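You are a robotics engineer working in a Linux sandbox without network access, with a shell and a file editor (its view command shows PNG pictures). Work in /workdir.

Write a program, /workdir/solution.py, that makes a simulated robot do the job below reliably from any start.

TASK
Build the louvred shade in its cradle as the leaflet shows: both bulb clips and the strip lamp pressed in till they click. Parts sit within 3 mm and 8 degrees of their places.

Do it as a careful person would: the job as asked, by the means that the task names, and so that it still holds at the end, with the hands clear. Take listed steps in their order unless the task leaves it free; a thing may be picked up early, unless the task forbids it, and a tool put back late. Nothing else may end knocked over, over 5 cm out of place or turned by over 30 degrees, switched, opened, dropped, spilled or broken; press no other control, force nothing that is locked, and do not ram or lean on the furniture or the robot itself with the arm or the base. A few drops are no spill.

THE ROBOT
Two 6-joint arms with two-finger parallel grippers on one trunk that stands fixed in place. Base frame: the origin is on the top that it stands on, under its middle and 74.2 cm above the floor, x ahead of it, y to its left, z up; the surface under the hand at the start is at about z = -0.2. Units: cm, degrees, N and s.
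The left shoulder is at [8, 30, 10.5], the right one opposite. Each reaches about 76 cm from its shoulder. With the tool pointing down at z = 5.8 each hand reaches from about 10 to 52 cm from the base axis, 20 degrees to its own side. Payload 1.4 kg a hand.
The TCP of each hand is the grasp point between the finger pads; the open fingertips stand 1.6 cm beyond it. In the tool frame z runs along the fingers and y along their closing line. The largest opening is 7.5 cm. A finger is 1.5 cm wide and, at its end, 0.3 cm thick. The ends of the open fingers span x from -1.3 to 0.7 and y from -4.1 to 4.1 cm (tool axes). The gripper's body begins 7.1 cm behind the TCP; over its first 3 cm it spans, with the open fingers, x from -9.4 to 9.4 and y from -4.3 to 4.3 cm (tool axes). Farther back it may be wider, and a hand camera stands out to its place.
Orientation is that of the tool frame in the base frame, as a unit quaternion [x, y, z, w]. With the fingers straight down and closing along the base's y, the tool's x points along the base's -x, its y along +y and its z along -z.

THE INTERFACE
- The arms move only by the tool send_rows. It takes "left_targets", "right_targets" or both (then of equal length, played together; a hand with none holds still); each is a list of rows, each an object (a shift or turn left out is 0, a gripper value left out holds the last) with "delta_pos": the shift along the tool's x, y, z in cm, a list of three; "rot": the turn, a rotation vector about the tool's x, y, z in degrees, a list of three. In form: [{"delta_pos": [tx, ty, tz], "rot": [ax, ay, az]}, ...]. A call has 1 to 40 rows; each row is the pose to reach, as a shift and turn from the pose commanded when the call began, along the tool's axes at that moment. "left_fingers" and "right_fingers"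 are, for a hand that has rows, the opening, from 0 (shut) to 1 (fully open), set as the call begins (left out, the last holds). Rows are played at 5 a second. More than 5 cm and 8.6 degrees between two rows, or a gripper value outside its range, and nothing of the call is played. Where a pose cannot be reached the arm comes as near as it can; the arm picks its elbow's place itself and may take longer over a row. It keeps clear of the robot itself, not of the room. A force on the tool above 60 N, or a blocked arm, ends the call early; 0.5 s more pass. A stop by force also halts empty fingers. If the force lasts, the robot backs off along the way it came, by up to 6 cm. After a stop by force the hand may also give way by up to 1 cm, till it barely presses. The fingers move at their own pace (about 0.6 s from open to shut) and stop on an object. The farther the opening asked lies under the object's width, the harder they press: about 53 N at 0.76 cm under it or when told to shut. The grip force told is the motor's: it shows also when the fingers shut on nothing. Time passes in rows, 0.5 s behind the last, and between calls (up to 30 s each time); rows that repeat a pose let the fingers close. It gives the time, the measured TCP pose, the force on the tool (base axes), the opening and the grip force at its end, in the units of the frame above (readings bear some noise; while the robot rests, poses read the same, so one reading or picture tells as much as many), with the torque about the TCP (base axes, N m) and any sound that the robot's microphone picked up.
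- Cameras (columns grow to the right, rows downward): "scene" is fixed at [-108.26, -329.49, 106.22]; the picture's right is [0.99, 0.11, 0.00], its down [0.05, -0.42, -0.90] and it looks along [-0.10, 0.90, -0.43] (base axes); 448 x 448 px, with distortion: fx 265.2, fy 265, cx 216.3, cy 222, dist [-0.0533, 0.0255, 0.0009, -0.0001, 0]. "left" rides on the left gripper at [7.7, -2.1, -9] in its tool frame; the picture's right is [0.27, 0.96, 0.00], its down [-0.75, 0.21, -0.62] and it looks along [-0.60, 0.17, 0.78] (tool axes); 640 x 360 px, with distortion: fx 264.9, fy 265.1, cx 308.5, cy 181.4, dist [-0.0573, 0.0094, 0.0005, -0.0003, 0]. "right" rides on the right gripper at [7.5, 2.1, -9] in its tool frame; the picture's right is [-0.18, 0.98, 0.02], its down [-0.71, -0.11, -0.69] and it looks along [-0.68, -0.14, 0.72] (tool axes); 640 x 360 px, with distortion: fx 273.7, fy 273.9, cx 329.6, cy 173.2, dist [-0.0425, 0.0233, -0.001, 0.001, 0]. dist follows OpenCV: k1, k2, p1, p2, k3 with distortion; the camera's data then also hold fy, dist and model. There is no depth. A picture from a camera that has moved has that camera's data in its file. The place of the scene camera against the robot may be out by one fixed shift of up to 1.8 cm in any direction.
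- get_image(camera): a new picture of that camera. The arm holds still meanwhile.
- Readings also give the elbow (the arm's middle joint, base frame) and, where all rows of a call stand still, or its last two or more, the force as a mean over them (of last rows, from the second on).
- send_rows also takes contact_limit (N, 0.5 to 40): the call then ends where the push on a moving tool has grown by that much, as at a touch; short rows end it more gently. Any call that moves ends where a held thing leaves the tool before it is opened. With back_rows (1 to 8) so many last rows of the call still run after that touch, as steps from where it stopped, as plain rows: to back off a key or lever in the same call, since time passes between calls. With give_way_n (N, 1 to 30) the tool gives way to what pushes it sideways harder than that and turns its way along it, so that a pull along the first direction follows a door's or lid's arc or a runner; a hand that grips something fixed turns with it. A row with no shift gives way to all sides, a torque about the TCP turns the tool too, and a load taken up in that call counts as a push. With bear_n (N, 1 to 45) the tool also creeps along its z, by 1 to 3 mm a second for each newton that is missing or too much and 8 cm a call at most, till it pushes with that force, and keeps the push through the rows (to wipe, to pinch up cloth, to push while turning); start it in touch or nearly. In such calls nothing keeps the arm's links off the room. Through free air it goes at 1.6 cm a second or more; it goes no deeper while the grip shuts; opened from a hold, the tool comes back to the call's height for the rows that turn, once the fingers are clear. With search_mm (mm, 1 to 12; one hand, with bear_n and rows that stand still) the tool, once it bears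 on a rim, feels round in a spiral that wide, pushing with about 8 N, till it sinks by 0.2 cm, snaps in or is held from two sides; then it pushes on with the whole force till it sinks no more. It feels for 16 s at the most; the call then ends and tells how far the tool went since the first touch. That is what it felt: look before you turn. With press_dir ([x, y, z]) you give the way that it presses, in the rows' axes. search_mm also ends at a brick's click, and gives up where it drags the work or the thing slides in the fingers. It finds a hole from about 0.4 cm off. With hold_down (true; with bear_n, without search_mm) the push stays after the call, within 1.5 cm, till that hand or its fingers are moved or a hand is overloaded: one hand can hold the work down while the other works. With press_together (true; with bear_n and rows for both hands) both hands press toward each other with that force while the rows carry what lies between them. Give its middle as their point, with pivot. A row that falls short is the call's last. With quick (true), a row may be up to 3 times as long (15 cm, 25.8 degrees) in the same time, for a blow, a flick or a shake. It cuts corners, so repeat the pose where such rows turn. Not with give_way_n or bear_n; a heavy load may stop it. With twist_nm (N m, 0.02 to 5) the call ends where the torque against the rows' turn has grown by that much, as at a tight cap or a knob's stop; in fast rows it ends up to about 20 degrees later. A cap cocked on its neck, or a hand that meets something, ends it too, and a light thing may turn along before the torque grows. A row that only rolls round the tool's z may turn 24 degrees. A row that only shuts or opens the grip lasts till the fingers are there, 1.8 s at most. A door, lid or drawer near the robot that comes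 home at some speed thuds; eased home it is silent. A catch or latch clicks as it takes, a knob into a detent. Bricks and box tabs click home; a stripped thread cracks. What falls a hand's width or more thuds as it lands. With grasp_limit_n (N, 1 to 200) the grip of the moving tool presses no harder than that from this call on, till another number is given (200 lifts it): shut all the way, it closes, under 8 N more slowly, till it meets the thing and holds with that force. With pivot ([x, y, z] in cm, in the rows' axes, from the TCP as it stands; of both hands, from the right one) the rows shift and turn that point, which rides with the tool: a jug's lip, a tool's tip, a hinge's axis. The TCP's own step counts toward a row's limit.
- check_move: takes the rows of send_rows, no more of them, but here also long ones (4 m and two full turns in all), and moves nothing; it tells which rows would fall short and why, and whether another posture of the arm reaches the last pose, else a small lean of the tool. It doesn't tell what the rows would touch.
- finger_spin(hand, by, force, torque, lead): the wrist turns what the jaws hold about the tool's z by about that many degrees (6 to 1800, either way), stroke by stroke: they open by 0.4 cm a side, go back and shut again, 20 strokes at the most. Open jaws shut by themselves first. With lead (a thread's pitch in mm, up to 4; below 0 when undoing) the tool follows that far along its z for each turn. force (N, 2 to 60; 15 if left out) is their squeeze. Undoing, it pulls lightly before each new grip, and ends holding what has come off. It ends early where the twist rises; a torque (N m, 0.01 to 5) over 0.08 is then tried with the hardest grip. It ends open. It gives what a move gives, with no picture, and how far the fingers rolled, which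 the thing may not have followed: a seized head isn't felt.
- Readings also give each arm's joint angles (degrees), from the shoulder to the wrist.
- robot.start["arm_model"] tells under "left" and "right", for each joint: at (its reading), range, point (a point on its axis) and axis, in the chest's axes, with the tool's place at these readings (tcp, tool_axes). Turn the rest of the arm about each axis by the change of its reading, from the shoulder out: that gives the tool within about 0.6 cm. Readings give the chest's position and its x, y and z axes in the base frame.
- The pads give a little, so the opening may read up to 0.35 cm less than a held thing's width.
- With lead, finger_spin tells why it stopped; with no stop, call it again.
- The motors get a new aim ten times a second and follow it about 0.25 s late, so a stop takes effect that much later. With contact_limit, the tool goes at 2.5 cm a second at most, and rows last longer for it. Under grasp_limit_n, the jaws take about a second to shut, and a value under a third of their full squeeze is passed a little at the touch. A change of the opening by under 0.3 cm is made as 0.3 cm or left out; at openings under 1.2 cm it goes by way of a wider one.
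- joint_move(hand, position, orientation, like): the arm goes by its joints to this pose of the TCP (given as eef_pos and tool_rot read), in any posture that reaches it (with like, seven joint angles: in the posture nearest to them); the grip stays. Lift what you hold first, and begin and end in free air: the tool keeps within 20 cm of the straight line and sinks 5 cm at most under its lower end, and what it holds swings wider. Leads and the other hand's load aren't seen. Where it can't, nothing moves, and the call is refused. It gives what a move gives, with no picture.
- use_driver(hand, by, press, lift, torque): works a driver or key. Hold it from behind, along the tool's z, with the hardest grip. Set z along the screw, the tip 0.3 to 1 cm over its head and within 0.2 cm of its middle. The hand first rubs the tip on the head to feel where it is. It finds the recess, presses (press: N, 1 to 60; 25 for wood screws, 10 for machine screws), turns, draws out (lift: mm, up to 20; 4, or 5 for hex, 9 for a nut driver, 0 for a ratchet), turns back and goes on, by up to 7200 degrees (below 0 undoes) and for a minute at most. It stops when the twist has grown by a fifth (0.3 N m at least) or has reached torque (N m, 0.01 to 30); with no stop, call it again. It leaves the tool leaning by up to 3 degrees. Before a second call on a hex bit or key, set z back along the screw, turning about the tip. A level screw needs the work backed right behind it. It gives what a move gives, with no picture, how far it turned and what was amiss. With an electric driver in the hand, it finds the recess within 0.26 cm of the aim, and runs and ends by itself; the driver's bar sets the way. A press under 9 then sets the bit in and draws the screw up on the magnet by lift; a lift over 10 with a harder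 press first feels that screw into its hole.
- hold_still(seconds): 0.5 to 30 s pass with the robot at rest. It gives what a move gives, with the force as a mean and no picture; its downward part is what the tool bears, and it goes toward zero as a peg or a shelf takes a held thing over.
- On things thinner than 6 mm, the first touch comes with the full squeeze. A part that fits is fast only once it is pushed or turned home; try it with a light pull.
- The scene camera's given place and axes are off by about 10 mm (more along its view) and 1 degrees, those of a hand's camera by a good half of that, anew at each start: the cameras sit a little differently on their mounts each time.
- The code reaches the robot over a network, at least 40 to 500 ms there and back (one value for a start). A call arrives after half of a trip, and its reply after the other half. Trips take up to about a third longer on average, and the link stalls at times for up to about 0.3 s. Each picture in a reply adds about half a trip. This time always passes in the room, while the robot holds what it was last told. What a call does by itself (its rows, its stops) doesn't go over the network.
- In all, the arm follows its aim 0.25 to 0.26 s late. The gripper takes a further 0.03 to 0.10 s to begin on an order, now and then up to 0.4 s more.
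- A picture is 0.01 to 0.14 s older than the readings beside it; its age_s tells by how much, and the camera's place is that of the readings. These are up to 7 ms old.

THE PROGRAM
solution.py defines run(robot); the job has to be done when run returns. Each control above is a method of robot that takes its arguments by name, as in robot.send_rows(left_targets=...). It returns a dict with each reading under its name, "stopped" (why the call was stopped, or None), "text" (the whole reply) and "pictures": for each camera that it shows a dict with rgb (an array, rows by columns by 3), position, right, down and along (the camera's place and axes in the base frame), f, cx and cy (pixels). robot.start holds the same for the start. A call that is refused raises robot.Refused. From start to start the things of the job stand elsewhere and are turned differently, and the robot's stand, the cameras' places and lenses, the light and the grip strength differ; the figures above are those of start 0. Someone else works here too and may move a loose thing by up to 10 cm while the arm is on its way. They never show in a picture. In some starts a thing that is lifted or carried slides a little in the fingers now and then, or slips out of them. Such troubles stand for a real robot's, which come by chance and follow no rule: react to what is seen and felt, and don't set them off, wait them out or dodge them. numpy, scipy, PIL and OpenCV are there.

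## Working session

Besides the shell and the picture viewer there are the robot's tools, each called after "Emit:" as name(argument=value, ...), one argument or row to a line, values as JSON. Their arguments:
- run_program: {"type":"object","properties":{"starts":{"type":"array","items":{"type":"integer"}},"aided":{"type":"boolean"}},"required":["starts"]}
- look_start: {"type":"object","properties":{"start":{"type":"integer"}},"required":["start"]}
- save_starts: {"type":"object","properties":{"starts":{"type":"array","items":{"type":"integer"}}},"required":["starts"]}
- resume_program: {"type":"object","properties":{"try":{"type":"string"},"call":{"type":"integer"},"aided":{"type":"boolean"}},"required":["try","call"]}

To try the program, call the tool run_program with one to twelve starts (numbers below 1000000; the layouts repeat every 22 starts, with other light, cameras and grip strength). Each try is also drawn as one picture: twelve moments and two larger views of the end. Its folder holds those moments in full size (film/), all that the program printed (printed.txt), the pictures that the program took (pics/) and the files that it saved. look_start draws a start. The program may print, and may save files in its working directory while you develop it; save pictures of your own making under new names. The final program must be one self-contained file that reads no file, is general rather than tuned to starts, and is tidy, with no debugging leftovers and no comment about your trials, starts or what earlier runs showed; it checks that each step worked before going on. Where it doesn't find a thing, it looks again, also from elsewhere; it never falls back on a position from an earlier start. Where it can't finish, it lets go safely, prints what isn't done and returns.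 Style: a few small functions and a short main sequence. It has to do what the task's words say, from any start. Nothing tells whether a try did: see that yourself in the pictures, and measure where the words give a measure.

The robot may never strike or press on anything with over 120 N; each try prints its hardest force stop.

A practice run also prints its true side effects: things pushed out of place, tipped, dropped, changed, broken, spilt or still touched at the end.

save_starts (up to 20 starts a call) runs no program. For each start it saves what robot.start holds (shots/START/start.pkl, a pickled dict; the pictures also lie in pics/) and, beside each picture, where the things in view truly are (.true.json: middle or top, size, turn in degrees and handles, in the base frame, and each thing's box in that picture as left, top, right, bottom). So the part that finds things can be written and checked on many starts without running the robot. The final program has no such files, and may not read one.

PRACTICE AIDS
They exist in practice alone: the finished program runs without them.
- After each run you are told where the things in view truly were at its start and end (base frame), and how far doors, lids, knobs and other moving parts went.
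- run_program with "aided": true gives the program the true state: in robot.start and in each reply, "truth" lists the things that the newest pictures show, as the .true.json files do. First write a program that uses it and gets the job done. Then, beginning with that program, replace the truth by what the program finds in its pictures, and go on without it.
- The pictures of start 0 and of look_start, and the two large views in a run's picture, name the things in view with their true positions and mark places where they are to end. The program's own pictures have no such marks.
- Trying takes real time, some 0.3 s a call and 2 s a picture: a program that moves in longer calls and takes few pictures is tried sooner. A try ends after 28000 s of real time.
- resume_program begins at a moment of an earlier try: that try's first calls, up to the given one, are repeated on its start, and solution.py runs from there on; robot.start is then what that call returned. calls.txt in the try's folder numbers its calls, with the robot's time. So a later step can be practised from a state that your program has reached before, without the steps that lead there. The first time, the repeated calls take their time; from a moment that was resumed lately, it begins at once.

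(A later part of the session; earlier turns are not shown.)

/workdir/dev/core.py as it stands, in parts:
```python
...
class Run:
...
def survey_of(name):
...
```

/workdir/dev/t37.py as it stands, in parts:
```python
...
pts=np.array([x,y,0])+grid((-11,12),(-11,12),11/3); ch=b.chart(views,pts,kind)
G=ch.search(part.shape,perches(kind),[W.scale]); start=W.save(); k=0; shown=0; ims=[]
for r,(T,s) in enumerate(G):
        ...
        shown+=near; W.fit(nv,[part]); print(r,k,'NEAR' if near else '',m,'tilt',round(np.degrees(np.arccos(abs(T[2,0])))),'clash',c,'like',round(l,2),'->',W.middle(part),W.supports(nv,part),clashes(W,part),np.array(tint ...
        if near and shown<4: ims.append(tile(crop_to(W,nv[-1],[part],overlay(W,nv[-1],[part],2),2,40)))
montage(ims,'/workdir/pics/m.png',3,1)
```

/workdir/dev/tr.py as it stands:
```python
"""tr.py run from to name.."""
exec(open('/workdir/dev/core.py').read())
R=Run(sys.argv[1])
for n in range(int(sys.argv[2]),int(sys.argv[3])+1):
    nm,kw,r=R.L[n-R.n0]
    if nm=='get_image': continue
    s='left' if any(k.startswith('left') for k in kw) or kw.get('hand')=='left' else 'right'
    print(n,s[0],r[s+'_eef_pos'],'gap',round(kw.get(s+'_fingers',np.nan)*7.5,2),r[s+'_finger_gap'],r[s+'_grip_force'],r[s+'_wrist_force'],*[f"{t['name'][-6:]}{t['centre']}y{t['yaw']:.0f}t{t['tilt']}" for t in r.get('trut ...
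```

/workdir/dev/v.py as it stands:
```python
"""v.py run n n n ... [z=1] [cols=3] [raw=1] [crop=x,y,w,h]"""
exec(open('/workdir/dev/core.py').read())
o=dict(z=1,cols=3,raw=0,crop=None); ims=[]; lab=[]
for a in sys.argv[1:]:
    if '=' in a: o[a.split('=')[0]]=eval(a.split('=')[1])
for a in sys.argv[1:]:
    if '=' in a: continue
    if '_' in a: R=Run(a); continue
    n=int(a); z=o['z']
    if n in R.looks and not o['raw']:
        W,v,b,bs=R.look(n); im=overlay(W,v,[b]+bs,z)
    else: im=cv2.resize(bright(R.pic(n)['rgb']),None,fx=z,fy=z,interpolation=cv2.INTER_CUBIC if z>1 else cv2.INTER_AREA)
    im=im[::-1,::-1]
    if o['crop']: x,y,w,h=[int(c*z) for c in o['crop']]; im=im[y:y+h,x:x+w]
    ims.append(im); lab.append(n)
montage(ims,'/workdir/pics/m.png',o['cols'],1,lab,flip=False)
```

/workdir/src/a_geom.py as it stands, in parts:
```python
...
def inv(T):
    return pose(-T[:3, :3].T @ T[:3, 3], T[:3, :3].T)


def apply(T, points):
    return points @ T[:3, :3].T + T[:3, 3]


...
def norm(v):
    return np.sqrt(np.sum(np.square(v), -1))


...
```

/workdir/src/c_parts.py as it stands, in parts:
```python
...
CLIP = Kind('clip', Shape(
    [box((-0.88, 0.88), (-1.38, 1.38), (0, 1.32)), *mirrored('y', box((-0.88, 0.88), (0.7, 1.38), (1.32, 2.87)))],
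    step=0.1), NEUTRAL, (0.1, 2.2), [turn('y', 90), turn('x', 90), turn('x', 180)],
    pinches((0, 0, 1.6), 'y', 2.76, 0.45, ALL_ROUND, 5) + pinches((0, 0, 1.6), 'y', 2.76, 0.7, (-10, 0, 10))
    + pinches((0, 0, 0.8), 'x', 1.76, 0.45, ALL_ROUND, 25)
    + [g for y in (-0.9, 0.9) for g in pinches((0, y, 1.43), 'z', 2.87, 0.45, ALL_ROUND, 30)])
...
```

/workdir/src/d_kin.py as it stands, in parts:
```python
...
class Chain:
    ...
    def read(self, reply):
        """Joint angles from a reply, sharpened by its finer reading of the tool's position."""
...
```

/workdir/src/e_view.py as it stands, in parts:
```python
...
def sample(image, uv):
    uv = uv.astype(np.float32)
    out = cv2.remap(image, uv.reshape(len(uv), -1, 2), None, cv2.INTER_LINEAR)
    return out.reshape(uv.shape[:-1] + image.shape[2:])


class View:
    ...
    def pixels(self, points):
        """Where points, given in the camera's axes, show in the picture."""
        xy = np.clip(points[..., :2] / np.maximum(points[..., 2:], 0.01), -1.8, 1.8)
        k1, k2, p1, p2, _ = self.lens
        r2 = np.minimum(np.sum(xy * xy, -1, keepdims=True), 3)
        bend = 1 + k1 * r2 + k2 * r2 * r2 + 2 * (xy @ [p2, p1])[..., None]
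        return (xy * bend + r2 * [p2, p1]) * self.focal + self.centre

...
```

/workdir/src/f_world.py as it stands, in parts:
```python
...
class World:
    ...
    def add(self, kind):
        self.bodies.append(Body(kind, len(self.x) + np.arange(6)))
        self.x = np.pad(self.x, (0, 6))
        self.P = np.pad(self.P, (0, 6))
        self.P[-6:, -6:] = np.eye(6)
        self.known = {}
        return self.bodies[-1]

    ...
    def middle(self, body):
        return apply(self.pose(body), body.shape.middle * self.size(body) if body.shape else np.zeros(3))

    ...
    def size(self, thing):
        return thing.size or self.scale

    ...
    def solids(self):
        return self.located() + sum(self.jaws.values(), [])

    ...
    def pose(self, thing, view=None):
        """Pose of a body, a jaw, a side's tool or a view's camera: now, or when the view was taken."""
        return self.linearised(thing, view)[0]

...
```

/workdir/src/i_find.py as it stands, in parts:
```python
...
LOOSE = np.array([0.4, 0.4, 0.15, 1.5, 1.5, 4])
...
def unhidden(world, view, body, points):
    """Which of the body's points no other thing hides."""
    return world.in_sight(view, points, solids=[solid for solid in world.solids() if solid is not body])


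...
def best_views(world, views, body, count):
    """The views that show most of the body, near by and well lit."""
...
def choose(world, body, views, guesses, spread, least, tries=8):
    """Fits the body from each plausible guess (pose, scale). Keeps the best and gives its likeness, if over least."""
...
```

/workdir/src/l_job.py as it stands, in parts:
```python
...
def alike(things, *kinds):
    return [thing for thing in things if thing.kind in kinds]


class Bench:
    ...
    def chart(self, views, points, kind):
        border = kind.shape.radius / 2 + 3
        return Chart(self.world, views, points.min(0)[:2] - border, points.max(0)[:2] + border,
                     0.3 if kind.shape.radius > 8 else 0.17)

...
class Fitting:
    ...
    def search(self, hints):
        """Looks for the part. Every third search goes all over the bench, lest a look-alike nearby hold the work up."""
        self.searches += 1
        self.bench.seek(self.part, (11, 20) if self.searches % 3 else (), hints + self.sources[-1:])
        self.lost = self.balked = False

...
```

Emit:
run_program(
  starts=[73,112,125,131,134,136],
  aided=true,
)

```text
start 73: the program ran to its end; ended at 1349 s after 684 calls; force stops 0; side effects: none; picture: runs/033_start73/film.png
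truly, at the start (base frame, cm): slotted trough middle [33.5, 23.7, 2.3], turned -52.0 degrees; reflector strip middle [19.8, -7.4, 0.3], turned -111.0 degrees; brass louvre middle [36.3, -30.4, 1.4], turned -2.0 degrees; brass louvre middle [39.2, -30.5, 1.4], turned -2.0 degrees; brass louvre middle [41.9, -30.6, 1.4], turned -2.0 degrees; brass louvre middle [44.9, -30.6, 1.4], turned -2.0 degrees; brass louvre middle [47.6, -30.7, 1.4], turned -2.0 degrees; walnut end cheek middle [30.6, -30.3, 3.1], turned -2.0 degrees; walnut end cheek middle [50.5, -30.8, 3.1], turned -2.0 degrees; bulb clip middle [45.9, -19.4, 0.5], turned 55.0 degrees; strip lamp middle [49.3, -3.8, 1.7], turned -92.0 degrees; dimmer packet middle [30.8, -42.3, 1.1], turned -40.0 degrees; white spares box inner wall middle [31.0, -54.9, -0.2], turned to 0.0 degrees (shut 90.0, open 0.0); white spares box left front ear middle [43.5, -61.1, -0.2], turned to -0.0 degrees (shut 90.0, open 0.0); white spares box front wall middle [30.5, -60.3, -0.2], turned to -0.0 degrees (shut 90.0, open 0.0); leaflet middle [63.6, 3.2, 12.9], turned -90.0 degrees
truly, at the end (base frame, cm): slotted trough middle [37.6, -6.5, 3.4], turned -91.0 degrees; brass louvre middle [37.6, -4.9, 5.8], turned 89.0 degrees; brass louvre middle [37.7, -1.9, 5.8], turned 89.0 degrees; brass louvre middle [37.5, -8.0, 5.8], turned 89.0 degrees; brass louvre middle [37.5, -11.0, 5.8], turned 89.0 degrees; brass louvre middle [37.5, -14.0, 5.8], turned 89.0 degrees; brass louvre middle [37.8, 1.2, 5.8], turned 89.0 degrees; walnut end cheek middle [37.9, 5.9, 4.3], turned 89.0 degrees; walnut end cheek middle [37.3, -18.9, 4.3], turned 89.0 degrees; strip lamp middle [37.6, -6.5, 3.1], turned -91.0 degrees; dimmer packet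 middle [30.8, -42.3, 1.1], turned -40.0 degrees; white spares box inner wall middle [31.0, -54.9, -0.2], turned to 0.0 degrees (shut 90.0, open 0.0); white spares box wall top middle [30.7, -57.6, -0.2], turned to 0.0 degrees (shut 90.0, open 0.0); white spares box front wall middle [30.5, -60.3, -0.2], turned to -0.0 degrees (shut 90.0, open 0.0); white spares box left front ear middle [43.5, -61.1, -0.2], turned to -0.0 degrees (shut 90.0, open 0.0); white spares box right side middle [16.8, -68.2, -0.2], turned to 0.0 degrees (shut 90.0, open 0.0)
truly, parts that move: white spares box inner wall turns from 90 (shut) to 0 (open) degrees: 0 at the start, 0 to 0 on the way, 0 at the end; white spares box left front ear turns from 90 (shut) to 0 (open) degrees: -0 at the start, -0 to -0 on the way, -0 at the end; white spares box front wall turns from 90 (shut) to 0 (open) degrees: -0 at the start, -0 to -0 on the way, -0 at the end; white spares box right side turns from 90 (shut) to 0 (open) degrees: 0 at the start, 0 to 0 on the way, 0 at the end; white spares box right front ear turns from 90 (shut) to 0 (open) degrees: -0 at the start, -0 to -0 on the way, -0 at the end; white spares box wall top turns from 90 (shut) to 0 (open) degrees: 0 at the start, 0 to 0 on the way, 0 at the end; white spares box left side turns from 90 (shut) to 0 (open) degrees: 0 at the start, 0 to 0 on the way, 0 at the end; white spares box back wall turns from 90 (shut) to 0 (open) degrees: -0 at the start, -0 to -0 on the way, -0 at the end
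The shade is built.

start 112: the program ran to its end; ended at 992 s after 555 calls; force stops 0; side effects: none; picture: runs/033_start112/film.png
truly, at the start (base frame, cm): slotted trough middle [36.4, 24.3, 1.7], turned 151.0 degrees; brass louvre middle [35.4, -28.7, 0.8], turned 1.0 degrees; brass louvre middle [38.3, -28.6, 0.8], turned 1.0 degrees; brass louvre middle [41.1, -28.6, 0.8], turned 1.0 degrees; brass louvre middle [43.8, -28.6, 0.8], turned 1.0 degrees; brass louvre middle [46.8, -28.5, 0.8], turned 1.0 degrees; brass louvre middle [49.4, -28.5, 0.8], turned 1.0 degrees; walnut end cheek middle [32.6, -28.7, 2.5], turned 1.0 degrees; walnut end cheek middle [52.3, -28.4, 2.5], turned 1.0 degrees; strip lamp middle [50.2, -1.5, 1.1], turned -89.0 degrees; dimmer packet middle [34.5, -42.6, 1.3], turned -12.0 degrees; white spares box inner wall middle [35.5, -52.1, -0.8], turned to 0.0 degrees (shut 90.0, open 0.0); white spares box wall top middle [35.1, -54.7, -0.8], turned to 0.0 degrees (shut 90.0, open 0.0); white spares box front wall middle [34.8, -57.3, -0.8], turned to -0.0 degrees (shut 90.0, open 0.0); white spares box left front ear middle [47.7, -58.9, -0.8], turned to -0.0 degrees (shut 90.0, open 0.0); leaflet middle [64.3, 0.7, 12.3], turned -88.0 degrees
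truly, at the end (base frame, cm): slotted trough middle [38.6, -4.6, 2.8], turned 91.0 degrees; brass louvre middle [38.6, -9.0, 5.2], turned 91.0 degrees; brass louvre middle [38.6, -0.1, 5.2], turned 91.0 degrees; brass louvre middle [38.6, -12.1, 5.2], turned 90.0 degrees; brass louvre middle [38.6, -6.1, 5.2], turned 91.0 degrees; brass louvre middle [38.6, -3.1, 5.2], turned 91.0 degrees; brass louvre middle [38.6, 2.9, 5.2], turned 90.0 degrees; walnut end cheek middle [38.4, 7.7, 3.6], turned -89.0 degrees; walnut end cheek middle [38.7, -16.9, 3.6], turned 90.0 degrees; strip lamp middle [38.6, -4.6, 2.5], turned -90.0 degrees; dimmer packet middle [34.5, -42.6, 1.3], turned -12.0 degrees; white spares box inner wall middle [35.5, -52.1, -0.8], turned to 0.0 degrees (shut 90.0, open 0.0); white spares box wall top middle [35.1, -54.7, -0.8], turned to 0.0 degrees (shut 90.0, open 0.0); white spares box front wall middle [34.8, -57.3, -0.8], turned to -0.0 degrees (shut 90.0, open 0.0); white spares box right side middle [20.6, -64.5, -0.8], turned to 0.0 degrees (shut 90.0, open 0.0); white spares box middle [33.5, -66.3, -0.8], turned 172.0 degrees
truly, parts that move: white spares box inner wall turns from 90 (shut) to 0 (open) degrees: 0 at the start, 0 to 0 on the way, 0 at the end; white spares box wall top turns from 90 (shut) to 0 (open) degrees: 0 at the start, 0 to 0 on the way, 0 at the end; white spares box front wall turns from 90 (shut) to 0 (open) degrees: -0 at the start, -0 to -0 on the way, -0 at the end; white spares box left front ear turns from 90 (shut) to 0 (open) degrees: -0 at the start, -0 to -0 on the way, -0 at the end; white spares box right side turns from 90 (shut) to 0 (open) degrees: 0 at the start, 0 to 0 on the way, 0 at the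 end; white spares box right front ear turns from 90 (shut) to 0 (open) degrees: -0 at the start, -0 to -0 on the way, -0 at the end; white spares box left side turns from 90 (shut) to 0 (open) degrees: 0 at the start, 0 to 0 on the way, 0 at the end; white spares box back wall turns from 90 (shut) to 0 (open) degrees: -0 at the start, -0 to -0 on the way, -0 at the end
The shade is built.

start 125: the program ran to its end; ended at 1117 s after 525 calls; force stops 0; side effects: none; picture: runs/033_start125/film.png
truly, at the start (base frame, cm): slotted trough middle [34.5, 24.4, 2.5], turned 97.0 degrees; reflector strip middle [18.2, 1.4, 0.3], turned -97.0 degrees; brass louvre middle [35.3, -32.4, 1.5], turned -3.0 degrees; brass louvre middle [38.4, -32.6, 1.5], turned -3.0 degrees; brass louvre middle [41.5, -32.7, 1.5], turned -3.0 degrees; walnut end cheek middle [22.8, -31.8, 3.4], turned -3.0 degrees; walnut end cheek middle [44.8, -32.9, 3.4], turned -3.0 degrees; strip lamp middle [42.9, -5.7, 1.9], turned -93.0 degrees; dimmer packet middle [27.0, -45.3, 1.0], turned 21.0 degrees; leaflet middle [56.9, -5.2, 12.8], turned -92.0 degrees; white spares box inner wall middle [26.2, -54.4, -0.3], turned to 0.0 degrees (shut 90.0, open 0.0); white spares box front wall middle [24.8, -59.6, -0.3], turned to -0.0 degrees (shut 90.0, open 0.0); white spares box left side middle [34.9, -71.7, -0.3], turned to 0.0 degrees (shut 90.0, open 0.0); white spares box middle [22.4, -68.3, -0.3], turned 164.0 degrees
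truly, at the end (base frame, cm): slotted trough middle [31.4, -8.3, 3.8], turned 87.0 degrees; brass louvre middle [30.9, -16.7, 6.4], turned 87.0 degrees; brass louvre middle [31.1, -13.4, 6.4], turned 87.0 degrees; brass louvre middle [31.2, -10.0, 6.4], turned 87.0 degrees; brass louvre middle [31.8, 0.0, 6.4], turned 87.0 degrees; brass louvre middle [31.7, -3.2, 6.4], turned 87.0 degrees; brass louvre middle [31.4, -6.6, 6.4], turned 87.0 degrees; walnut end cheek middle [30.7, -22.0, 4.7], turned 87.0 degrees; walnut end cheek middle [32.1, 5.4, 4.7], turned 87.0 degrees; strip lamp middle [31.4, -8.3, 3.4], turned -93.0 degrees; dimmer packet middle [27.0, -45.3, 1.0], turned 21.0 degrees; white spares box inner wall middle [26.2, -54.4, -0.3], turned to 0.0 degrees (shut 90.0, open 0.0); white spares box front wall middle [24.8, -59.6, -0.3], turned to -0.0 degrees (shut 90.0, open 0.0); white spares box left front ear middle [37.4, -62.8, -0.3], turned to -0.0 degrees (shut 90.0, open 0.0); white spares box right side middle [9.9, -64.8, -0.3], turned to 0.0 degrees (shut 90.0, open 0.0); white spares box middle [22.4, -68.3, -0.3], turned 164.0 degrees
truly, parts that move: white spares box inner wall turns from 90 (shut) to 0 (open) degrees: 0 at the start, 0 to 0 on the way, 0 at the end; white spares box front wall turns from 90 (shut) to 0 (open) degrees: -0 at the start, -0 to -0 on the way, -0 at the end; white spares box left side turns from 90 (shut) to 0 (open) degrees: 0 at the start, 0 to 0 on the way, 0 at the end; white spares box right side turns from 90 (shut) to 0 (open) degrees: 0 at the start, 0 to 0 on the way, 0 at the end; white spares box right front ear turns from 90 (shut) to 0 (open) degrees: -0 at the start, -0 to -0 on the way, -0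 at the end; white spares box wall top turns from 90 (shut) to 0 (open) degrees: 0 at the start, 0 to 0 on the way, 0 at the end; white spares box left front ear turns from 90 (shut) to 0 (open) degrees: -0 at the start, -0 to -0 on the way, -0 at the end; white spares box back wall turns from 90 (shut) to 0 (open) degrees: -0 at the start, -0 to -0 on the way, -0 at the end
clip: the fingers missed it
The shade is built.

start 131: the program ran to its end; ended at 1563 s after 755 calls; force stops 0; side effects: none; picture: runs/033_start131/film.png
truly, at the start (base frame, cm): slotted trough middle [47.9, 34.5, 2.1], turned 152.0 degrees; reflector strip middle [25.6, 13.9, -0.2], turned -137.0 degrees; brass louvre middle [24.2, -11.5, 1.1], turned -46.0 degrees; brass louvre middle [26.4, -13.8, 1.1], turned -46.0 degrees; brass louvre middle [28.6, -16.1, 1.1], turned -46.0 degrees; walnut end cheek middle [30.9, -18.5, 3.1], turned -46.0 degrees; strip lamp middle [48.1, 2.6, 1.5], turned -136.0 degrees; dimmer packet middle [6.1, -11.3, 0.6], turned -68.0 degrees; leaflet middle [57.7, -7.6, 12.4], turned -136.0 degrees; white spares box left side middle [-3.9, -33.9, -0.7], turned to 0.0 degrees (shut 90.0, open 0.0); leaflet middle [4.9, -57.9, 12.4], turned -136.0 degrees
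truly, at the end (base frame, cm): slotted trough middle [38.1, 8.8, 3.4], turned 44.0 degrees; reflector strip middle [38.0, 8.8, 1.5], turned -136.0 degrees; brass louvre middle [41.8, 12.3, 6.1], turned 44.0 degrees; brass louvre middle [39.4, 9.9, 6.2], turned 44.0 degrees; brass louvre middle [36.9, 7.7, 6.1], turned 44.0 degrees; brass louvre middle [34.4, 5.3, 6.1], turned 44.0 degrees; brass louvre middle [31.9, 2.9, 6.1], turned 44.0 degrees; brass louvre middle [44.2, 14.8, 6.1], turned 44.0 degrees; walnut end cheek middle [48.3, 18.6, 4.4], turned 44.0 degrees; walnut end cheek middle [27.9, -0.9, 4.4], turned 44.0 degrees; bulb clip middle [46.6, 17.0, 2.5], turned -136.0 degrees; strip lamp middle [38.1, 8.8, 3.1], turned -136.0 degrees; leaflet middle [4.9, -57.9, 12.4], turned -136.0 degrees; white spares box left side middle [-3.9, -33.9, -0.7], turned to 0.0 degrees (shut 90.0, open 0.0); dimmer packet middle [6.1, -11.3, 0.6], turned -68.0 degrees; white spares box middle [-16.7, -31.7, -0.7], turned 170.0 degrees
truly, parts that move: white spares box left side turns from 90 (shut) to 0 (open) degrees: 0 at the start, 0 to 0 on the way, 0 at the end; white spares box front wall turns from 90 (shut) to 0 (open) degrees: -0 at the start, -0 to -0 on the way, -0 at the end; white spares box inner wall turns from 90 (shut) to 0 (open) degrees: 0 at the start, 0 to 0 on the way, 0 at the end; white spares box back wall turns from 90 (shut) to 0 (open) degrees: -0 at the start, -0 to -0 on the way, -0 at the end; white spares box left front ear turns from 90 (shut) to 0 (open) degrees: -0 at the start, -0 to -0 on the way, -0 at the end; white spares box left back ear turns from 90 (shut) to 0 (open) degrees: 0 at the start, 0 to 0 on the way, 0 at the end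; white spares box wall top turns from 90 (shut) to 0 (open) degrees: 0 at the start, 0 to 0 on the way, 0 at the end; white spares box left lid wing turns from 90 (shut) to 0 (open) degrees: 0 at the start, 0 to 0 on the way, 0 at the end
trough: stopped in row 7 (left hand): the held thing left the tool; the commanded pose is now the measured one
trough: stopped in row 8 (left hand): the held thing left the tool; the commanded pose is now the measured one
clip: the fingers missed it
clip: the fingers missed it
The shade is built.

start 134: the program ran to its end; ended at 1006 s after 551 calls; force stops 0; side effects: none; picture: runs/033_start134/film.png
truly, at the start (base frame, cm): slotted trough middle [36.4, 24.3, 1.7], turned 151.0 degrees; reflector strip middle [16.6, -1.7, -0.3], turned 84.0 degrees; brass louvre middle [35.4, -28.7, 0.8], turned 1.0 degrees; brass louvre middle [38.3, -28.6, 0.8], turned 1.0 degrees; brass louvre middle [41.1, -28.6, 0.8], turned 1.0 degrees; brass louvre middle [43.8, -28.6, 0.8], turned 1.0 degrees; brass louvre middle [46.8, -28.5, 0.8], turned 1.0 degrees; brass louvre middle [49.4, -28.5, 0.8], turned 1.0 degrees; walnut end cheek middle [32.6, -28.7, 2.5], turned 1.0 degrees; walnut end cheek middle [52.3, -28.4, 2.5], turned 1.0 degrees; strip lamp middle [50.2, -1.5, 1.1], turned -89.0 degrees; dimmer packet middle [34.5, -42.6, 1.3], turned -12.0 degrees; white spares box inner wall middle [35.5, -52.1, -0.8], turned to 0.0 degrees (shut 90.0, open 0.0); white spares box wall top middle [35.1, -54.7, -0.8], turned to 0.0 degrees (shut 90.0, open 0.0); white spares box front wall middle [34.8, -57.3, -0.8], turned to -0.0 degrees (shut 90.0, open 0.0); white spares box left front ear middle [47.7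, -58.9, -0.8], turned to -0.0 degrees (shut 90.0, open 0.0)
truly, at the end (base frame, cm): slotted trough middle [38.6, -4.7, 2.8], turned 91.0 degrees; reflector strip middle [38.5, -4.7, 1.1], turned 91.0 degrees; brass louvre middle [38.6, -6.2, 5.2], turned 91.0 degrees; brass louvre middle [38.6, -9.2, 5.2], turned 91.0 degrees; brass louvre middle [38.7, -12.2, 5.2], turned 91.0 degrees; brass louvre middle [38.6, -3.2, 5.2], turned 91.0 degrees; brass louvre middle [38.5, -0.2, 5.2], turned 91.0 degrees; brass louvre middle [38.4, 2.7, 5.2], turned 91.0 degrees; walnut end cheek middle [38.4, 7.6, 3.6], turned -89.0 degrees; walnut end cheek middle [38.7, -17.0, 3.6], turned 91.0 degrees; bulb clip middle [38.5, 5.6, 2.0], turned 90.0 degrees; bulb clip middle [38.7, -15.0, 2.0], turned 91.0 degrees; strip lamp middle [38.6, -4.7, 2.5], turned -89.0 degrees; dimmer packet middle [34.5, -42.6, 1.3], turned -12.0 degrees; white spares box right front ear middle [21.9, -55.4, -0.8], turned to -0.0 degrees (shut 90.0, open 0.0); white spares box inner wall middle [35.5, -52.1, -0.8], turned to 0.0 degrees (shut 90.0, open 0.0)
truly, parts that move: white spares box inner wall turns from 90 (shut) to 0 (open) degrees: 0 at the start, 0 to 0 on the way, 0 at the end; white spares box wall top turns from 90 (shut) to 0 (open) degrees: 0 at the start, 0 to 0 on the way, 0 at the end; white spares box front wall turns from 90 (shut) to 0 (open) degrees: -0 at the start, -0 to -0 on the way, -0 at the end; white spares box left front ear turns from 90 (shut) to 0 (open) degrees: -0 at the start, -0 to -0 on the way, -0 at the end; white spares box right side turns from 90 (shut) to 0 (open) degrees: 0 at the start, 0 to 0 on the way, 0 at the end; white spares box right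 front ear turns from 90 (shut) to 0 (open) degrees: -0 at the start, -0 to -0 on the way, -0 at the end; white spares box left side turns from 90 (shut) to 0 (open) degrees: 0 at the start, 0 to 0 on the way, 0 at the end; white spares box back wall turns from 90 (shut) to 0 (open) degrees: -0 at the start, -0 to -0 on the way, -0 at the end
The shade is built.

start 136: the program ran to its end; ended at 1236 s after 515 calls; force stops 0; side effects: none; picture: runs/033_start136/film.png
truly, at the start (base frame, cm): slotted trough middle [23.7, 25.2, 2.9], turned 94.0 degrees; brass louvre middle [35.2, -29.2, 1.9], turned 3.0 degrees; brass louvre middle [38.5, -29.0, 1.9], turned 3.0 degrees; brass louvre middle [41.5, -28.8, 1.9], turned 3.0 degrees; brass louvre middle [44.6, -28.6, 1.9], turned 3.0 degrees; brass louvre middle [47.8, -28.5, 1.9], turned 3.0 degrees; brass louvre middle [50.9, -28.3, 1.9], turned 3.0 degrees; walnut end cheek middle [32.1, -29.4, 3.8], turned 3.0 degrees; walnut end cheek middle [54.1, -28.1, 3.8], turned 3.0 degrees; strip lamp middle [45.4, 3.6, 1.2], turned -83.0 degrees; dimmer packet middle [38.5, -43.9, 1.3], turned -9.0 degrees; white spares box inner wall middle [40.4, -54.7, 0.1], turned to 0.0 degrees (shut 90.0, open 0.0); white spares box wall top middle [40.4, -57.4, 0.1], turned to 0.0 degrees (shut 90.0, open 0.0); white spares box front wall middle [40.4, -60.0, 0.1], turned to -0.0 degrees (shut 90.0, open 0.0); white spares box left front ear middle [53.4, -59.9, 0.1], turned to -0.0 degrees (shut 90.0, open 0.0); leaflet middle [64.0, 2.1, 13.2], turned -87.0 degrees
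truly, at the end (base frame, cm): slotted trough middle [38.2, -5.1, 4.1], turned 93.0 degrees; reflector strip middle [38.3, -5.1, 2.2], turned 93.0 degrees; brass louvre middle [38.7, -13.5, 6.8], turned 94.0 degrees; brass louvre middle [38.2, -6.8, 6.8], turned -87.0 degrees; brass louvre middle [38.1, -3.4, 6.8], turned -87.0 degrees; brass louvre middle [38.5, -10.1, 6.8], turned -87.0 degrees; brass louvre middle [37.8, 3.3, 6.8], turned 93.0 degrees; brass louvre middle [37.9, -0.1, 6.8], turned 93.0 degrees; walnut end cheek middle [37.4, 8.7, 5.1], turned -87.0 degrees; walnut end cheek middle [39.0, -18.8, 5.1], turned 93.0 degrees; bulb clip middle [37.5, 6.4, 3.2], turned -87.0 degrees; bulb clip middle [38.8, -16.6, 3.2], turned 93.0 degrees; strip lamp middle [38.2, -5.1, 3.8], turned -87.0 degrees; dimmer packet middle [38.5, -43.9, 1.3], turned -9.0 degrees; white spares box inner wall middle [40.4, -54.7, 0.1], turned to 0.0 degrees (shut 90.0, open 0.0); white spares box wall top middle [40.4, -57.4, 0.1], turned to 0.0 degrees (shut 90.0, open 0.0)
truly, parts that move: white spares box inner wall turns from 90 (shut) to 0 (open) degrees: 0 at the start, 0 to 0 on the way, 0 at the end; white spares box wall top turns from 90 (shut) to 0 (open) degrees: 0 at the start, 0 to 0 on the way, 0 at the end; white spares box front wall turns from 90 (shut) to 0 (open) degrees: -0 at the start, -0 to -0 on the way, -0 at the end; white spares box left front ear turns from 90 (shut) to 0 (open) degrees: -0 at the start, -0 to -0 on the way, -0 at the end; white spares box right side turns from 90 (shut) to 0 (open) degrees: 0 at the start, 0 to 0 on the way, 0 at the end; white spares box right front ear turns from 90 (shut) to 0 (open) degrees: -0 at the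 start, -0 to -0 on the way, -0 at the end; white spares box right back ear turns from 90 (shut) to 0 (open) degrees: 0 at the start, 0 to 0 on the way, 0 at the end
The shade is built.
```

```bash
cd /workdir && dev/l 033_start131 60 420 "lined|peck|scan|route|press|find (louvre|cheek)|lag" 200 | sed 's/ cpu.*//' | cut -c1-120 | awk '/=== 0|hemmed/{p=1} p' | grep -B5 -A2 "TROUBLE" | head -70; python dev/tr.py 033_start131 74 86 trough | cut -c1-160
```

```text
77 grip [.16 -.17 -.07 -.1 -.1 -.3] .32 .32
78 load 1.94
79   view trough [.13 .32 .27] .24
79 in hand [.08 .04 .05 0 .3 .3]
80   TEXT stopped in row 7 (left hand): the held thing left the tool; the commanded pose is now the measured one
80 TROUBLE stopped in row 7 (left hand): the held thing left the tool; the commanded pose is now the measured one
98 find trough .44 .38 [45.79 30.26 2.95]
98 plan 0 left 17.23 17.23 2.32 [37.24 9.21 1.12 0 0 45.0]
--
104 grip [.18 -.09 .23 .2 .5 -.1] .30 .32
105 load 2.37
106   view trough [.25 .30 .26] .24
106 in hand [-.01 .03 0 .1 -.1 .3]
107   TEXT stopped in row 8 (left hand): the held thing left the tool; the commanded pose is now the measured one
107 TROUBLE stopped in row 8 (left hand): the held thing left the tool; the commanded pose is now the measured one
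125 find trough .39 .38 [47.33 29.51 2.93]
125 plan 0 left 19.14 19.14 2.32 [37.24 9.21 1.12 0 0 45.0]
--
183 plan 1 left 68.69 95.05 4.95 [10.09 11.57 .32 26.1 7.0 -148.0]
186   view clip [.06 .03 -.01]
186 seen =
188   view clip [.05 .08 .02]
190 grip [-.29 -.29 .17 .1 0 -.4] 0 2.95
190 TROUBLE the fingers missed it
209 find clip .25 .38 [6.54 10.09 .52]
209 find clip .24 .38 [25.63 26.90 4.86]
--
237 plan 2 left 39.03 39.03 3.88 [38.04 40.19 1.48 52.4 90.7 90.7]
240   view clip [.22 .18 .16]
240 seen [.03 -.17 0 0 0 .3]
242   view clip [.07 .06 .02]
245 grip [.73 .22 -.02 0 .5 -.5] 0 1.88
245 TROUBLE the fingers missed it
263 find clip .23 .38 [35.46 66.70 1.45]
263 find clip .33 .38 [39.20 62.63 7.54]
74 l [45.87, 30.63, 5.91] gap nan 2.29 0.0 [0.7, -0.7, 2.4] trough[47.9, 34.5, 2.1]y152t0
76 l [45.9, 30.58, 3.99] gap nan 2.29 0.0 [0.1, 0.3, 1.8] trough[47.9, 34.5, 2.1]y152t0
77 l [45.91, 30.56, 3.98] gap 0.0 0.32 59.9 [-1.3, 1.1, 2.7] trough[47.9, 34.5, 2.1]y152t0
78 l [45.45, 30.57, 6.4] gap nan 0.32 60.2 [-0.8, 0.9, -6.7] trough[47.5, 34.2, 4.1]y152t1
80 l [43.84, 25.09, 12.91] gap nan 0.0 46.1 [0.4, -0.3, -0.1] trough[47.1, 29.6, 2.1]y149t0
81 l [43.82, 25.06, 12.91] gap nan 0.0 46.2 [-2.3, -0.3, -1.9] trough[47.1, 29.6, 2.1]y149t0
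82 l [43.84, 25.08, 12.94] gap 1.1 1.09 0.1 [3.5, -0.5, 2.5] trough[47.1, 29.6, 2.1]y149t0
83 l [43.26, 25.15, 16.91] gap nan 1.09 0.0 [-5.9, 2.1, -3.5] trough[47.1, 29.6, 2.1]y149t0
84 l [52.16, 27.67, 21.18] gap nan 1.09 0.0 [5.6, 0.0, 2.7] trough[47.1, 29.6, 2.1]y149t0
85 l [52.2, 27.7, 21.22] gap 0.0 0.0 45.7 [6.9, 0.5, 2.5] trough[47.1, 29.6, 2.1]y149t0
```

```bash
cd /workdir && dev/l 033_start131 60 75 "XX" 200 | grep -E "clip|packet" ; dev/l 033_start131 180 400 "lined|peck|route|press|lag|in hand|load|seen" 60 | sed 's/ cpu.*//' | cut -c1-120; python - <<'E'
exec(open('/workdir/dev/core.py').read())
R=Run('033_start131'); seen={}
for n,e in enumerate(R.L[:400]):
    for t in e[2].get('truth') or []:
        if 'clip' in t['name'] and t['centre'][2]<1.5: seen.setdefault((tuple(np.round(t['centre']).tolist()),t['tilt']),[]).append(n)
print({k:(v[0],v[-1]) for k,v in seen.items()})
E
python dev/v.py 033_start131 186 188 240 242 cols=2 z=0.8
```

```text
71 find packet .70 .27 [5.73 -11.51 1.39]
71 find clip .49 .27 [11.15 14.59 .76]
71 find clip .44 .27 [21.95 29.83 .81]
183 check reflector 2 [.53 .37] [.01 .02 0] T(-.07 .07 .06 y0 t0)
183 === 2 clip
183 plan 1 left 68.69 95.05 4.95 [10.09 11.57 .32 26.1 7.0 -148.0]
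186   view clip [.06 .03 -.01]
188   view clip [.05 .08 .02]
190 grip [-.29 -.29 .17 .1 0 -.4] 0 2.95
190 TROUBLE the fingers missed it
193 scan 7 [1.92 2.64 4.23]
209 find clip .25 .38 [6.54 10.09 .52]
209 find clip .24 .38 [25.63 26.90 4.86]
209 scan 7 [.87 1.52 3.34]
225 find clip .22 .38 [6.69 10.03 .48]
225 scan 5 [1.08 1.70 3.37]
237 find clip .45 .27 [24.81 60.18 1.39]
237 plan 2 left 39.03 39.03 3.88 [38.04 40.19 1.48 52.4 90.7 90.7]
240   view clip [.22 .18 .16]
242   view clip [.07 .06 .02]
245 grip [.73 .22 -.02 0 .5 -.5] 0 1.88
245 TROUBLE the fingers missed it
248 scan 7 [2.06 2.69 4.25]
263 find clip .23 .38 [35.46 66.70 1.45]
263 find clip .33 .38 [39.20 62.63 7.54]
263 scan 6 [1.33 1.98 3.72]
275 find clip .26 .38 [33.50 67.28 1.68]
275 scan 11 [.87 2.08 3.20]
298 find clip .49 .27 [7.89 9.15 .61]
298 plan 2 left 26.78 83.58 4.95 [21.01 18.98 .94 90.7 52.4 -90.7]
301   view clip [.35 .32 .28]
303   view clip [.40 .36 .32]
306 grip [-.50 -.36 .01 -.2 .1 0] 2.95 2.95
308   view clip [.27 .37 .33]
308 plan 2 left 9.38 66.67 4.95 [21.01 18.98 .94 90.7 52.4 -90.7]
310   view clip [.43 .47 .45]
316   view clip [.46 .42 .38]
316 plan 1 right 45.83 64.73 4.95 [18.36 19.64 .16 -13.1 3.5 149.5]
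320   view clip [.55 .52 .47]
322   view clip [.58 .56 .53]
324 grip [-.34 .09 .03 -.1 -.6 0] 2.92 2.95
326   view clip [.16 .51 .48]
326 plan 1 right 38.11 57.04 4.95 [18.36 19.64 .16 -13.1 3.5 149.5]
328   view clip [.16 .34 .45]
334   view clip [.37 .35 .32]
334 plan 0 left 22.56 22.56 4.95 [28.79 .77 1.71 0 .2 45.0]
338   view clip [.41 .37 .33]
340   view clip [.39 .35 .31]
343 grip [-.38 .04 -.01 0 .1 -.5] 2.92 2.95
345   view clip [.24 .32 .28]
348   view clip [.36 .38 .34] [.43 .51 .44] [.39 .43 .34]
352   view clip [.38 .38 .33] [.38 .53 .54] [.34 .43 .31]
356 down [-.08 -.03 .18 .7 0 -.1] T(.03 .05 .21 y-1 t1)
362   TEXT heard: snap
365 === 3 clip
365 plan 1 left 47.78 63.82 4.95 [32.67 30.92 .40 13.1 22.7 -59.0]
367   view clip [.28 .24 .20]
369   view clip [.27 .23 .19]
371 grip [-.13 .04 -.14 -.1 -.2 -.3] 2.92 2.95
373   view clip [.17 .22 .18]
373 plan 1 left 38.53 54.48 4.95 [32.67 30.92 .40 13.1 22.7 -59.0]
375   view clip [.44 .45 .41]
381   view clip [.49 .46 .11]
{((12.0, 15.0, 0.0), 90): (10, 159), ((23.0, 30.0, 0.0), 90): (10, 371), ((9.0, 10.0, 0.0), 90): (186, 305), ((8.0, 9.0, 0.0), 90): (306, 306), ((22.0, 17.0, 1.0), 89): (311, 311), ((22.0, 17.0, 0.0), 90): (312, 324), ((21.0, 17.0, 0.0), 90): (314, 314), ((20.0, 20.0, 1.0), 0): (332, 343), ((34.0, 30.0, 1.0), 25): (376, 376), ((35.0, 30.0, 1.0), 25): (377, 378), ((34.0, 31.0, 1.0), 0): (379, 387)}
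```

View /workdir/pics/m.png

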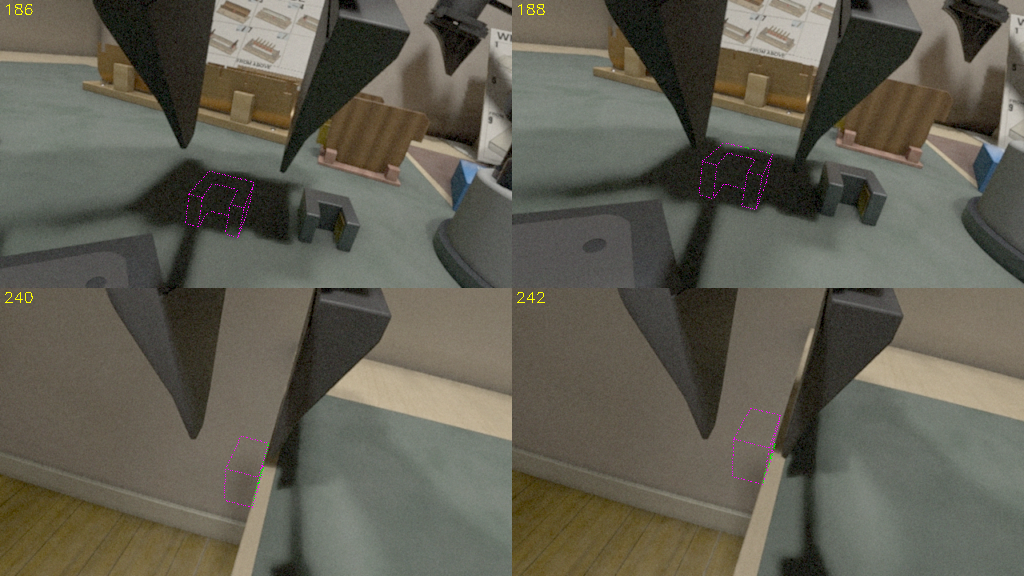

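```bash
cd /workdir && sed -e 's/perches(kind)/kind.rests/; s/TUMBLED/LOOSE/; s/k<6/k<9/' dev/t37.py | sed 's/if near and shown<4: ims.append(tile(crop_to(W,nv\[-1\],\[part\],overlay(W,nv\[-1\],\[part\],2),2,40)))/if near and shown<3: ims+=[tile(crop_to(W,v,[part],overlay(W,v,[part],3),3,25),240,200) for v in nv[-5:]]/; s/m.png.,3,1/m.png'"'"',5,1/' > dev/t39.py; python dev/t39.py 033_start131 2 193 209 11 14.6 7.9 9.15 0.9
```

```text
0 0 NEAR [7.98 9.2  0.94] tilt 0 clash False like 0 -> [7.84 9.18 0.48] [0.51 0.44 0.41] False [-0.04  2.39]
3 1 NEAR [ 6.62 10.05  0.94] tilt 0 clash False like 0.16 -> [ 6.45 10.19  0.62] [0.22 0.01 0.11] False [-0.03  1.16]
4 2  [ 7.98 20.08  1.48] tilt 90 clash False like -0.01 -> [ 7.87 20.23  0.75] [0.3  0.03 0.53] False [0 0]
5 3  [22.09 -0.15  1.48] tilt 90 clash False like 0.05 -> [21.84 -0.25  1.24] [0.1  0.05 0.03] False [-0.03  0.98]
6 4  [14.78  1.21  1.48] tilt 90 clash False like 0.07 -> [14.64  1.15  1.5 ] [0.17 0.01 0.1 ] False [-0.02  1.08]
15 5  [19.71 27.39  0.94] tilt 0 clash False like 0.05 -> [19.92 27.59  0.77] [0.07 0.24 0.01] False [-0.03  0.62]
18 6  [ 9.34 11.07  1.48] tilt 90 clash False like 0.06 -> [ 9.59 11.08  1.51] [0.14 0.04 0.02] False [-0.03  1.11]
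19 7  [ 7.98 21.27  1.48] tilt 90 clash False like 0.03 -> [ 7.87 21.23  1.44] [0.21 0.05 0.17] False [-0.03  1.17]
20 8 NEAR [9.17 9.71 0.94] tilt 0 clash False like 0.06 -> [9.1  9.83 0.82] [0.16 0.12 0.1 ] False [-0.03  1.03]
```

View /workdir/pics/m.png

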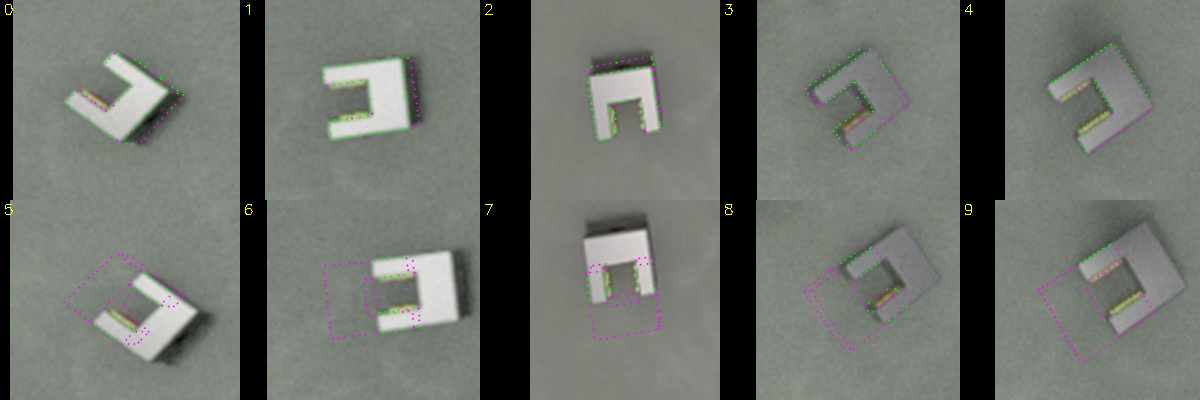

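```bash
cd /workdir && cat > dev/t40.py <<'E'
"""clips and clip phantoms in recorded surveys, with no lightness limit"""
exec(open('/workdir/dev/core.py').read())
CLIP.lightness=(0.1,9)
def pct(W,views,body):
    shape,colours=body.shape,[]; blend=np.random.default_rng(0).dirichlet(np.full(8,0.3),25); points=apply(W.pose(body),blend@shape.solids[0]*W.size(body))
    for view in views:
        seen=points[unhidden(W,view,body,points)]
        if len(seen): colours.append(sample(view.rgb,view.pixels(apply(inv(W.pose(view)),seen)))/view.grey)
    return np.percentile(np.vstack(colours).mean(1),[15,30,50,70])
for r in sys.argv[1:]:
    try: R,b,views,th=survey_of(r)
    except Exception as e: continue
    W=b.world; clips=alike(b.parts,CLIP); was=[W.middle(c) for c in clips if c.home is not None]
    clips+=[W.add(CLIP),W.add(CLIP)]
    for c in clips: c.home=None
    ch=b.chart(views,b.area,CLIP); out=[]
    for c in clips:
        g=ch.search(c.shape,CLIP.rests,[W.scale]) if c is clips[0] else g
        import io
        with contextlib.redirect_stdout(io.StringIO()): s=choose(W,c,views,g,LOOSE,0.05,7)
        if s:
            nv=best_views(W,views,c,7); real=min(norm(W.middle(c)-m) for m in was)<1.2
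            out.append(f"{'R' if real else 'p'}{s:.2f}/{len(nv)} "+' '.join(f'{x:.1f}' for x in pct(W,nv,c)[[1,3]])+('' if real or s<.33 else f' @{W.middle(c)[:2].round()}'))
    print(r[9:],' | '.join(out).replace('0.','.'))
E
(python dev/t40.py $(ls runs | grep -E "^0(25|26|33)_") > /tmp/a.txt &  python dev/t40.py $(ls runs | grep -E "^0(28|32|24)_") > /tmp/b.txt; wait); cat /tmp/a.txt /tmp/b.txt
```

```text
41 p.50/7 .8 1.2 @[ 28. -16.] | R.32/7 .6 .8 | p.28/7 .8 .9 | p.29/7 .6 .8
44 R.48/7 .4 1.3 | R.48/7 .6 .9 | p.32/7 .6 .7 | p.33/7 .6 .7
48 R.49/7 .8 1.1 | R.44/7 .5 1.1 | p.23/7 3.2 3.6 | p.20/7 3.3 3.5
50 R.46/7 .5 1.1 | R.45/7 .2 .8 | p.26/7 1.8 3.7 | p.22/7 .7 .7
52 R.53/7 .6 .8 | R.36/7 .6 .7 | p.24/7 .5 .7 | p.30/7 .7 .8
58 R.52/7 .5 1.0 | R.50/7 .5 .8 | p.27/7 .8 .9 | p.22/7 .4 1.1
65 R.53/7 .2 .8 | R.52/7 1.0 1.5 | p.33/7 .7 1.1 @[ 28. -14.] | p.32/7 .8 1.1
69 R.48/7 .4 .9 | R.47/7 .7 .9 | p.30/6 1.0 1.1 | p.31/6 1.0 1.2
71 R.61/7 .4 .7 | R.49/7 .6 1.6 | p.35/7 .1 .2 @[31. 25.] | p.32/7 1.2 1.3
73 R.54/7 .4 .9 | R.50/7 .5 .7 | p.25/7 .8 .9 | p.31/7 .8 .9
76 R.56/7 .7 1.1 | R.44/7 .6 .8 | p.33/7 .7 .8 @[52. -4.] | p.35/7 .7 1.0 @[52. -5.]
79 R.54/7 .7 .8 | R.52/7 .6 1.5 | R.25/7 .6 .8 | p.24/7 3.2 3.5
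86 R.52/7 .5 1.0 | R.49/7 .8 1.3 | p.27/7 .9 1.1 | p.27/7 .8 1.0
112 p.55/7 .9 1.5 @[27. -8.] | R.43/7 .1 .7 | p.31/7 1.7 2.1 | p.26/7 .7 .8
125 R.54/7 1.0 1.6 | R.49/7 .8 1.1 | p.29/7 .9 1.0 | p.30/7 .5 .7
131 R.50/7 .9 1.6 | R.44/7 .8 1.4 | p.35/7 .8 1.1 @[ 27. -1.] | p.30/7 .8 1.0
134 p.56/7 .8 1.6 @[27. -8.] | R.47/7 .1 .7 | p.29/7 .7 .8 | p.27/7 .8 .8
136 R.43/7 .4 1.0 | R.41/7 .7 1.0 | p.24/7 .9 1.0 | p.16/7 1.0 2.6
73 R.56/7 .3 .8 | R.50/7 .5 .7 | p.38/1 .8 .8 @[  3. -36.] | p.28/7 .8 .9
111 p.54/7 .8 1.3 @[ 27. -1.] | p.51/7 .9 1.4 @[26. -4.] | p.26/7 .8 1.1 | p.23/7 .8 1.2
112 p.51/7 .8 1.1 @[27. -8.] | R.42/7 .1 .8 | p.26/7 .7 .8 | p.25/7 .7 .8
119 R.53/7 1.0 2.2 | R.43/7 .5 .8 | p.32/7 .9 1.0 | p.23/7 .5 1.0
121 R.54/7 .7 1.2 | p.48/7 .6 .9 @[ 44. -23.] | p.31/7 2.7 3.1 | p.29/7 2.6 3.1
122 R.61/7 .8 1.2 | R.55/7 .9 1.6 | p.27/7 .7 .8 | p.22/7 .6 1.6
125 R.53/7 .8 1.5 | R.49/7 .8 1.1 | p.29/7 .9 1.0 | p.25/7 .5 .9
126 R.56/7 .9 1.1 | R.47/7 .5 1.1 | p.33/7 .6 .8 @[51. -3.] | p.36/7 .7 .9 @[51. -6.]
127 p.54/7 .5 .8 @[ 46. -21.] | R.54/7 .8 1.4 | p.26/7 .6 .7 | p.27/7 2.7 3.2
128 R.52/7 .7 .9 | R.45/7 .5 .8 | p.21/7 .6 .9 | p.21/7 2.6 3.4
73 R.55/7 .4 .9 | R.50/7 .5 .7 | p.24/7 .7 .8 | p.25/7 .7 .9
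113 R.51/7 .6 .7 | R.50/7 .3 .7 | p.22/7 1.0 1.1 | p.20/7 .4 .7
129 R.50/7 .9 1.3 | p.34/7 .7 .9 @[ 49. -17.] | p.29/7 2.4 2.9 | p.27/7 .7 .8
130 R.53/7 .7 1.3 | R.49/7 .6 1.1 | p.23/7 .1 .7 | p.23/7 .4 .9
```

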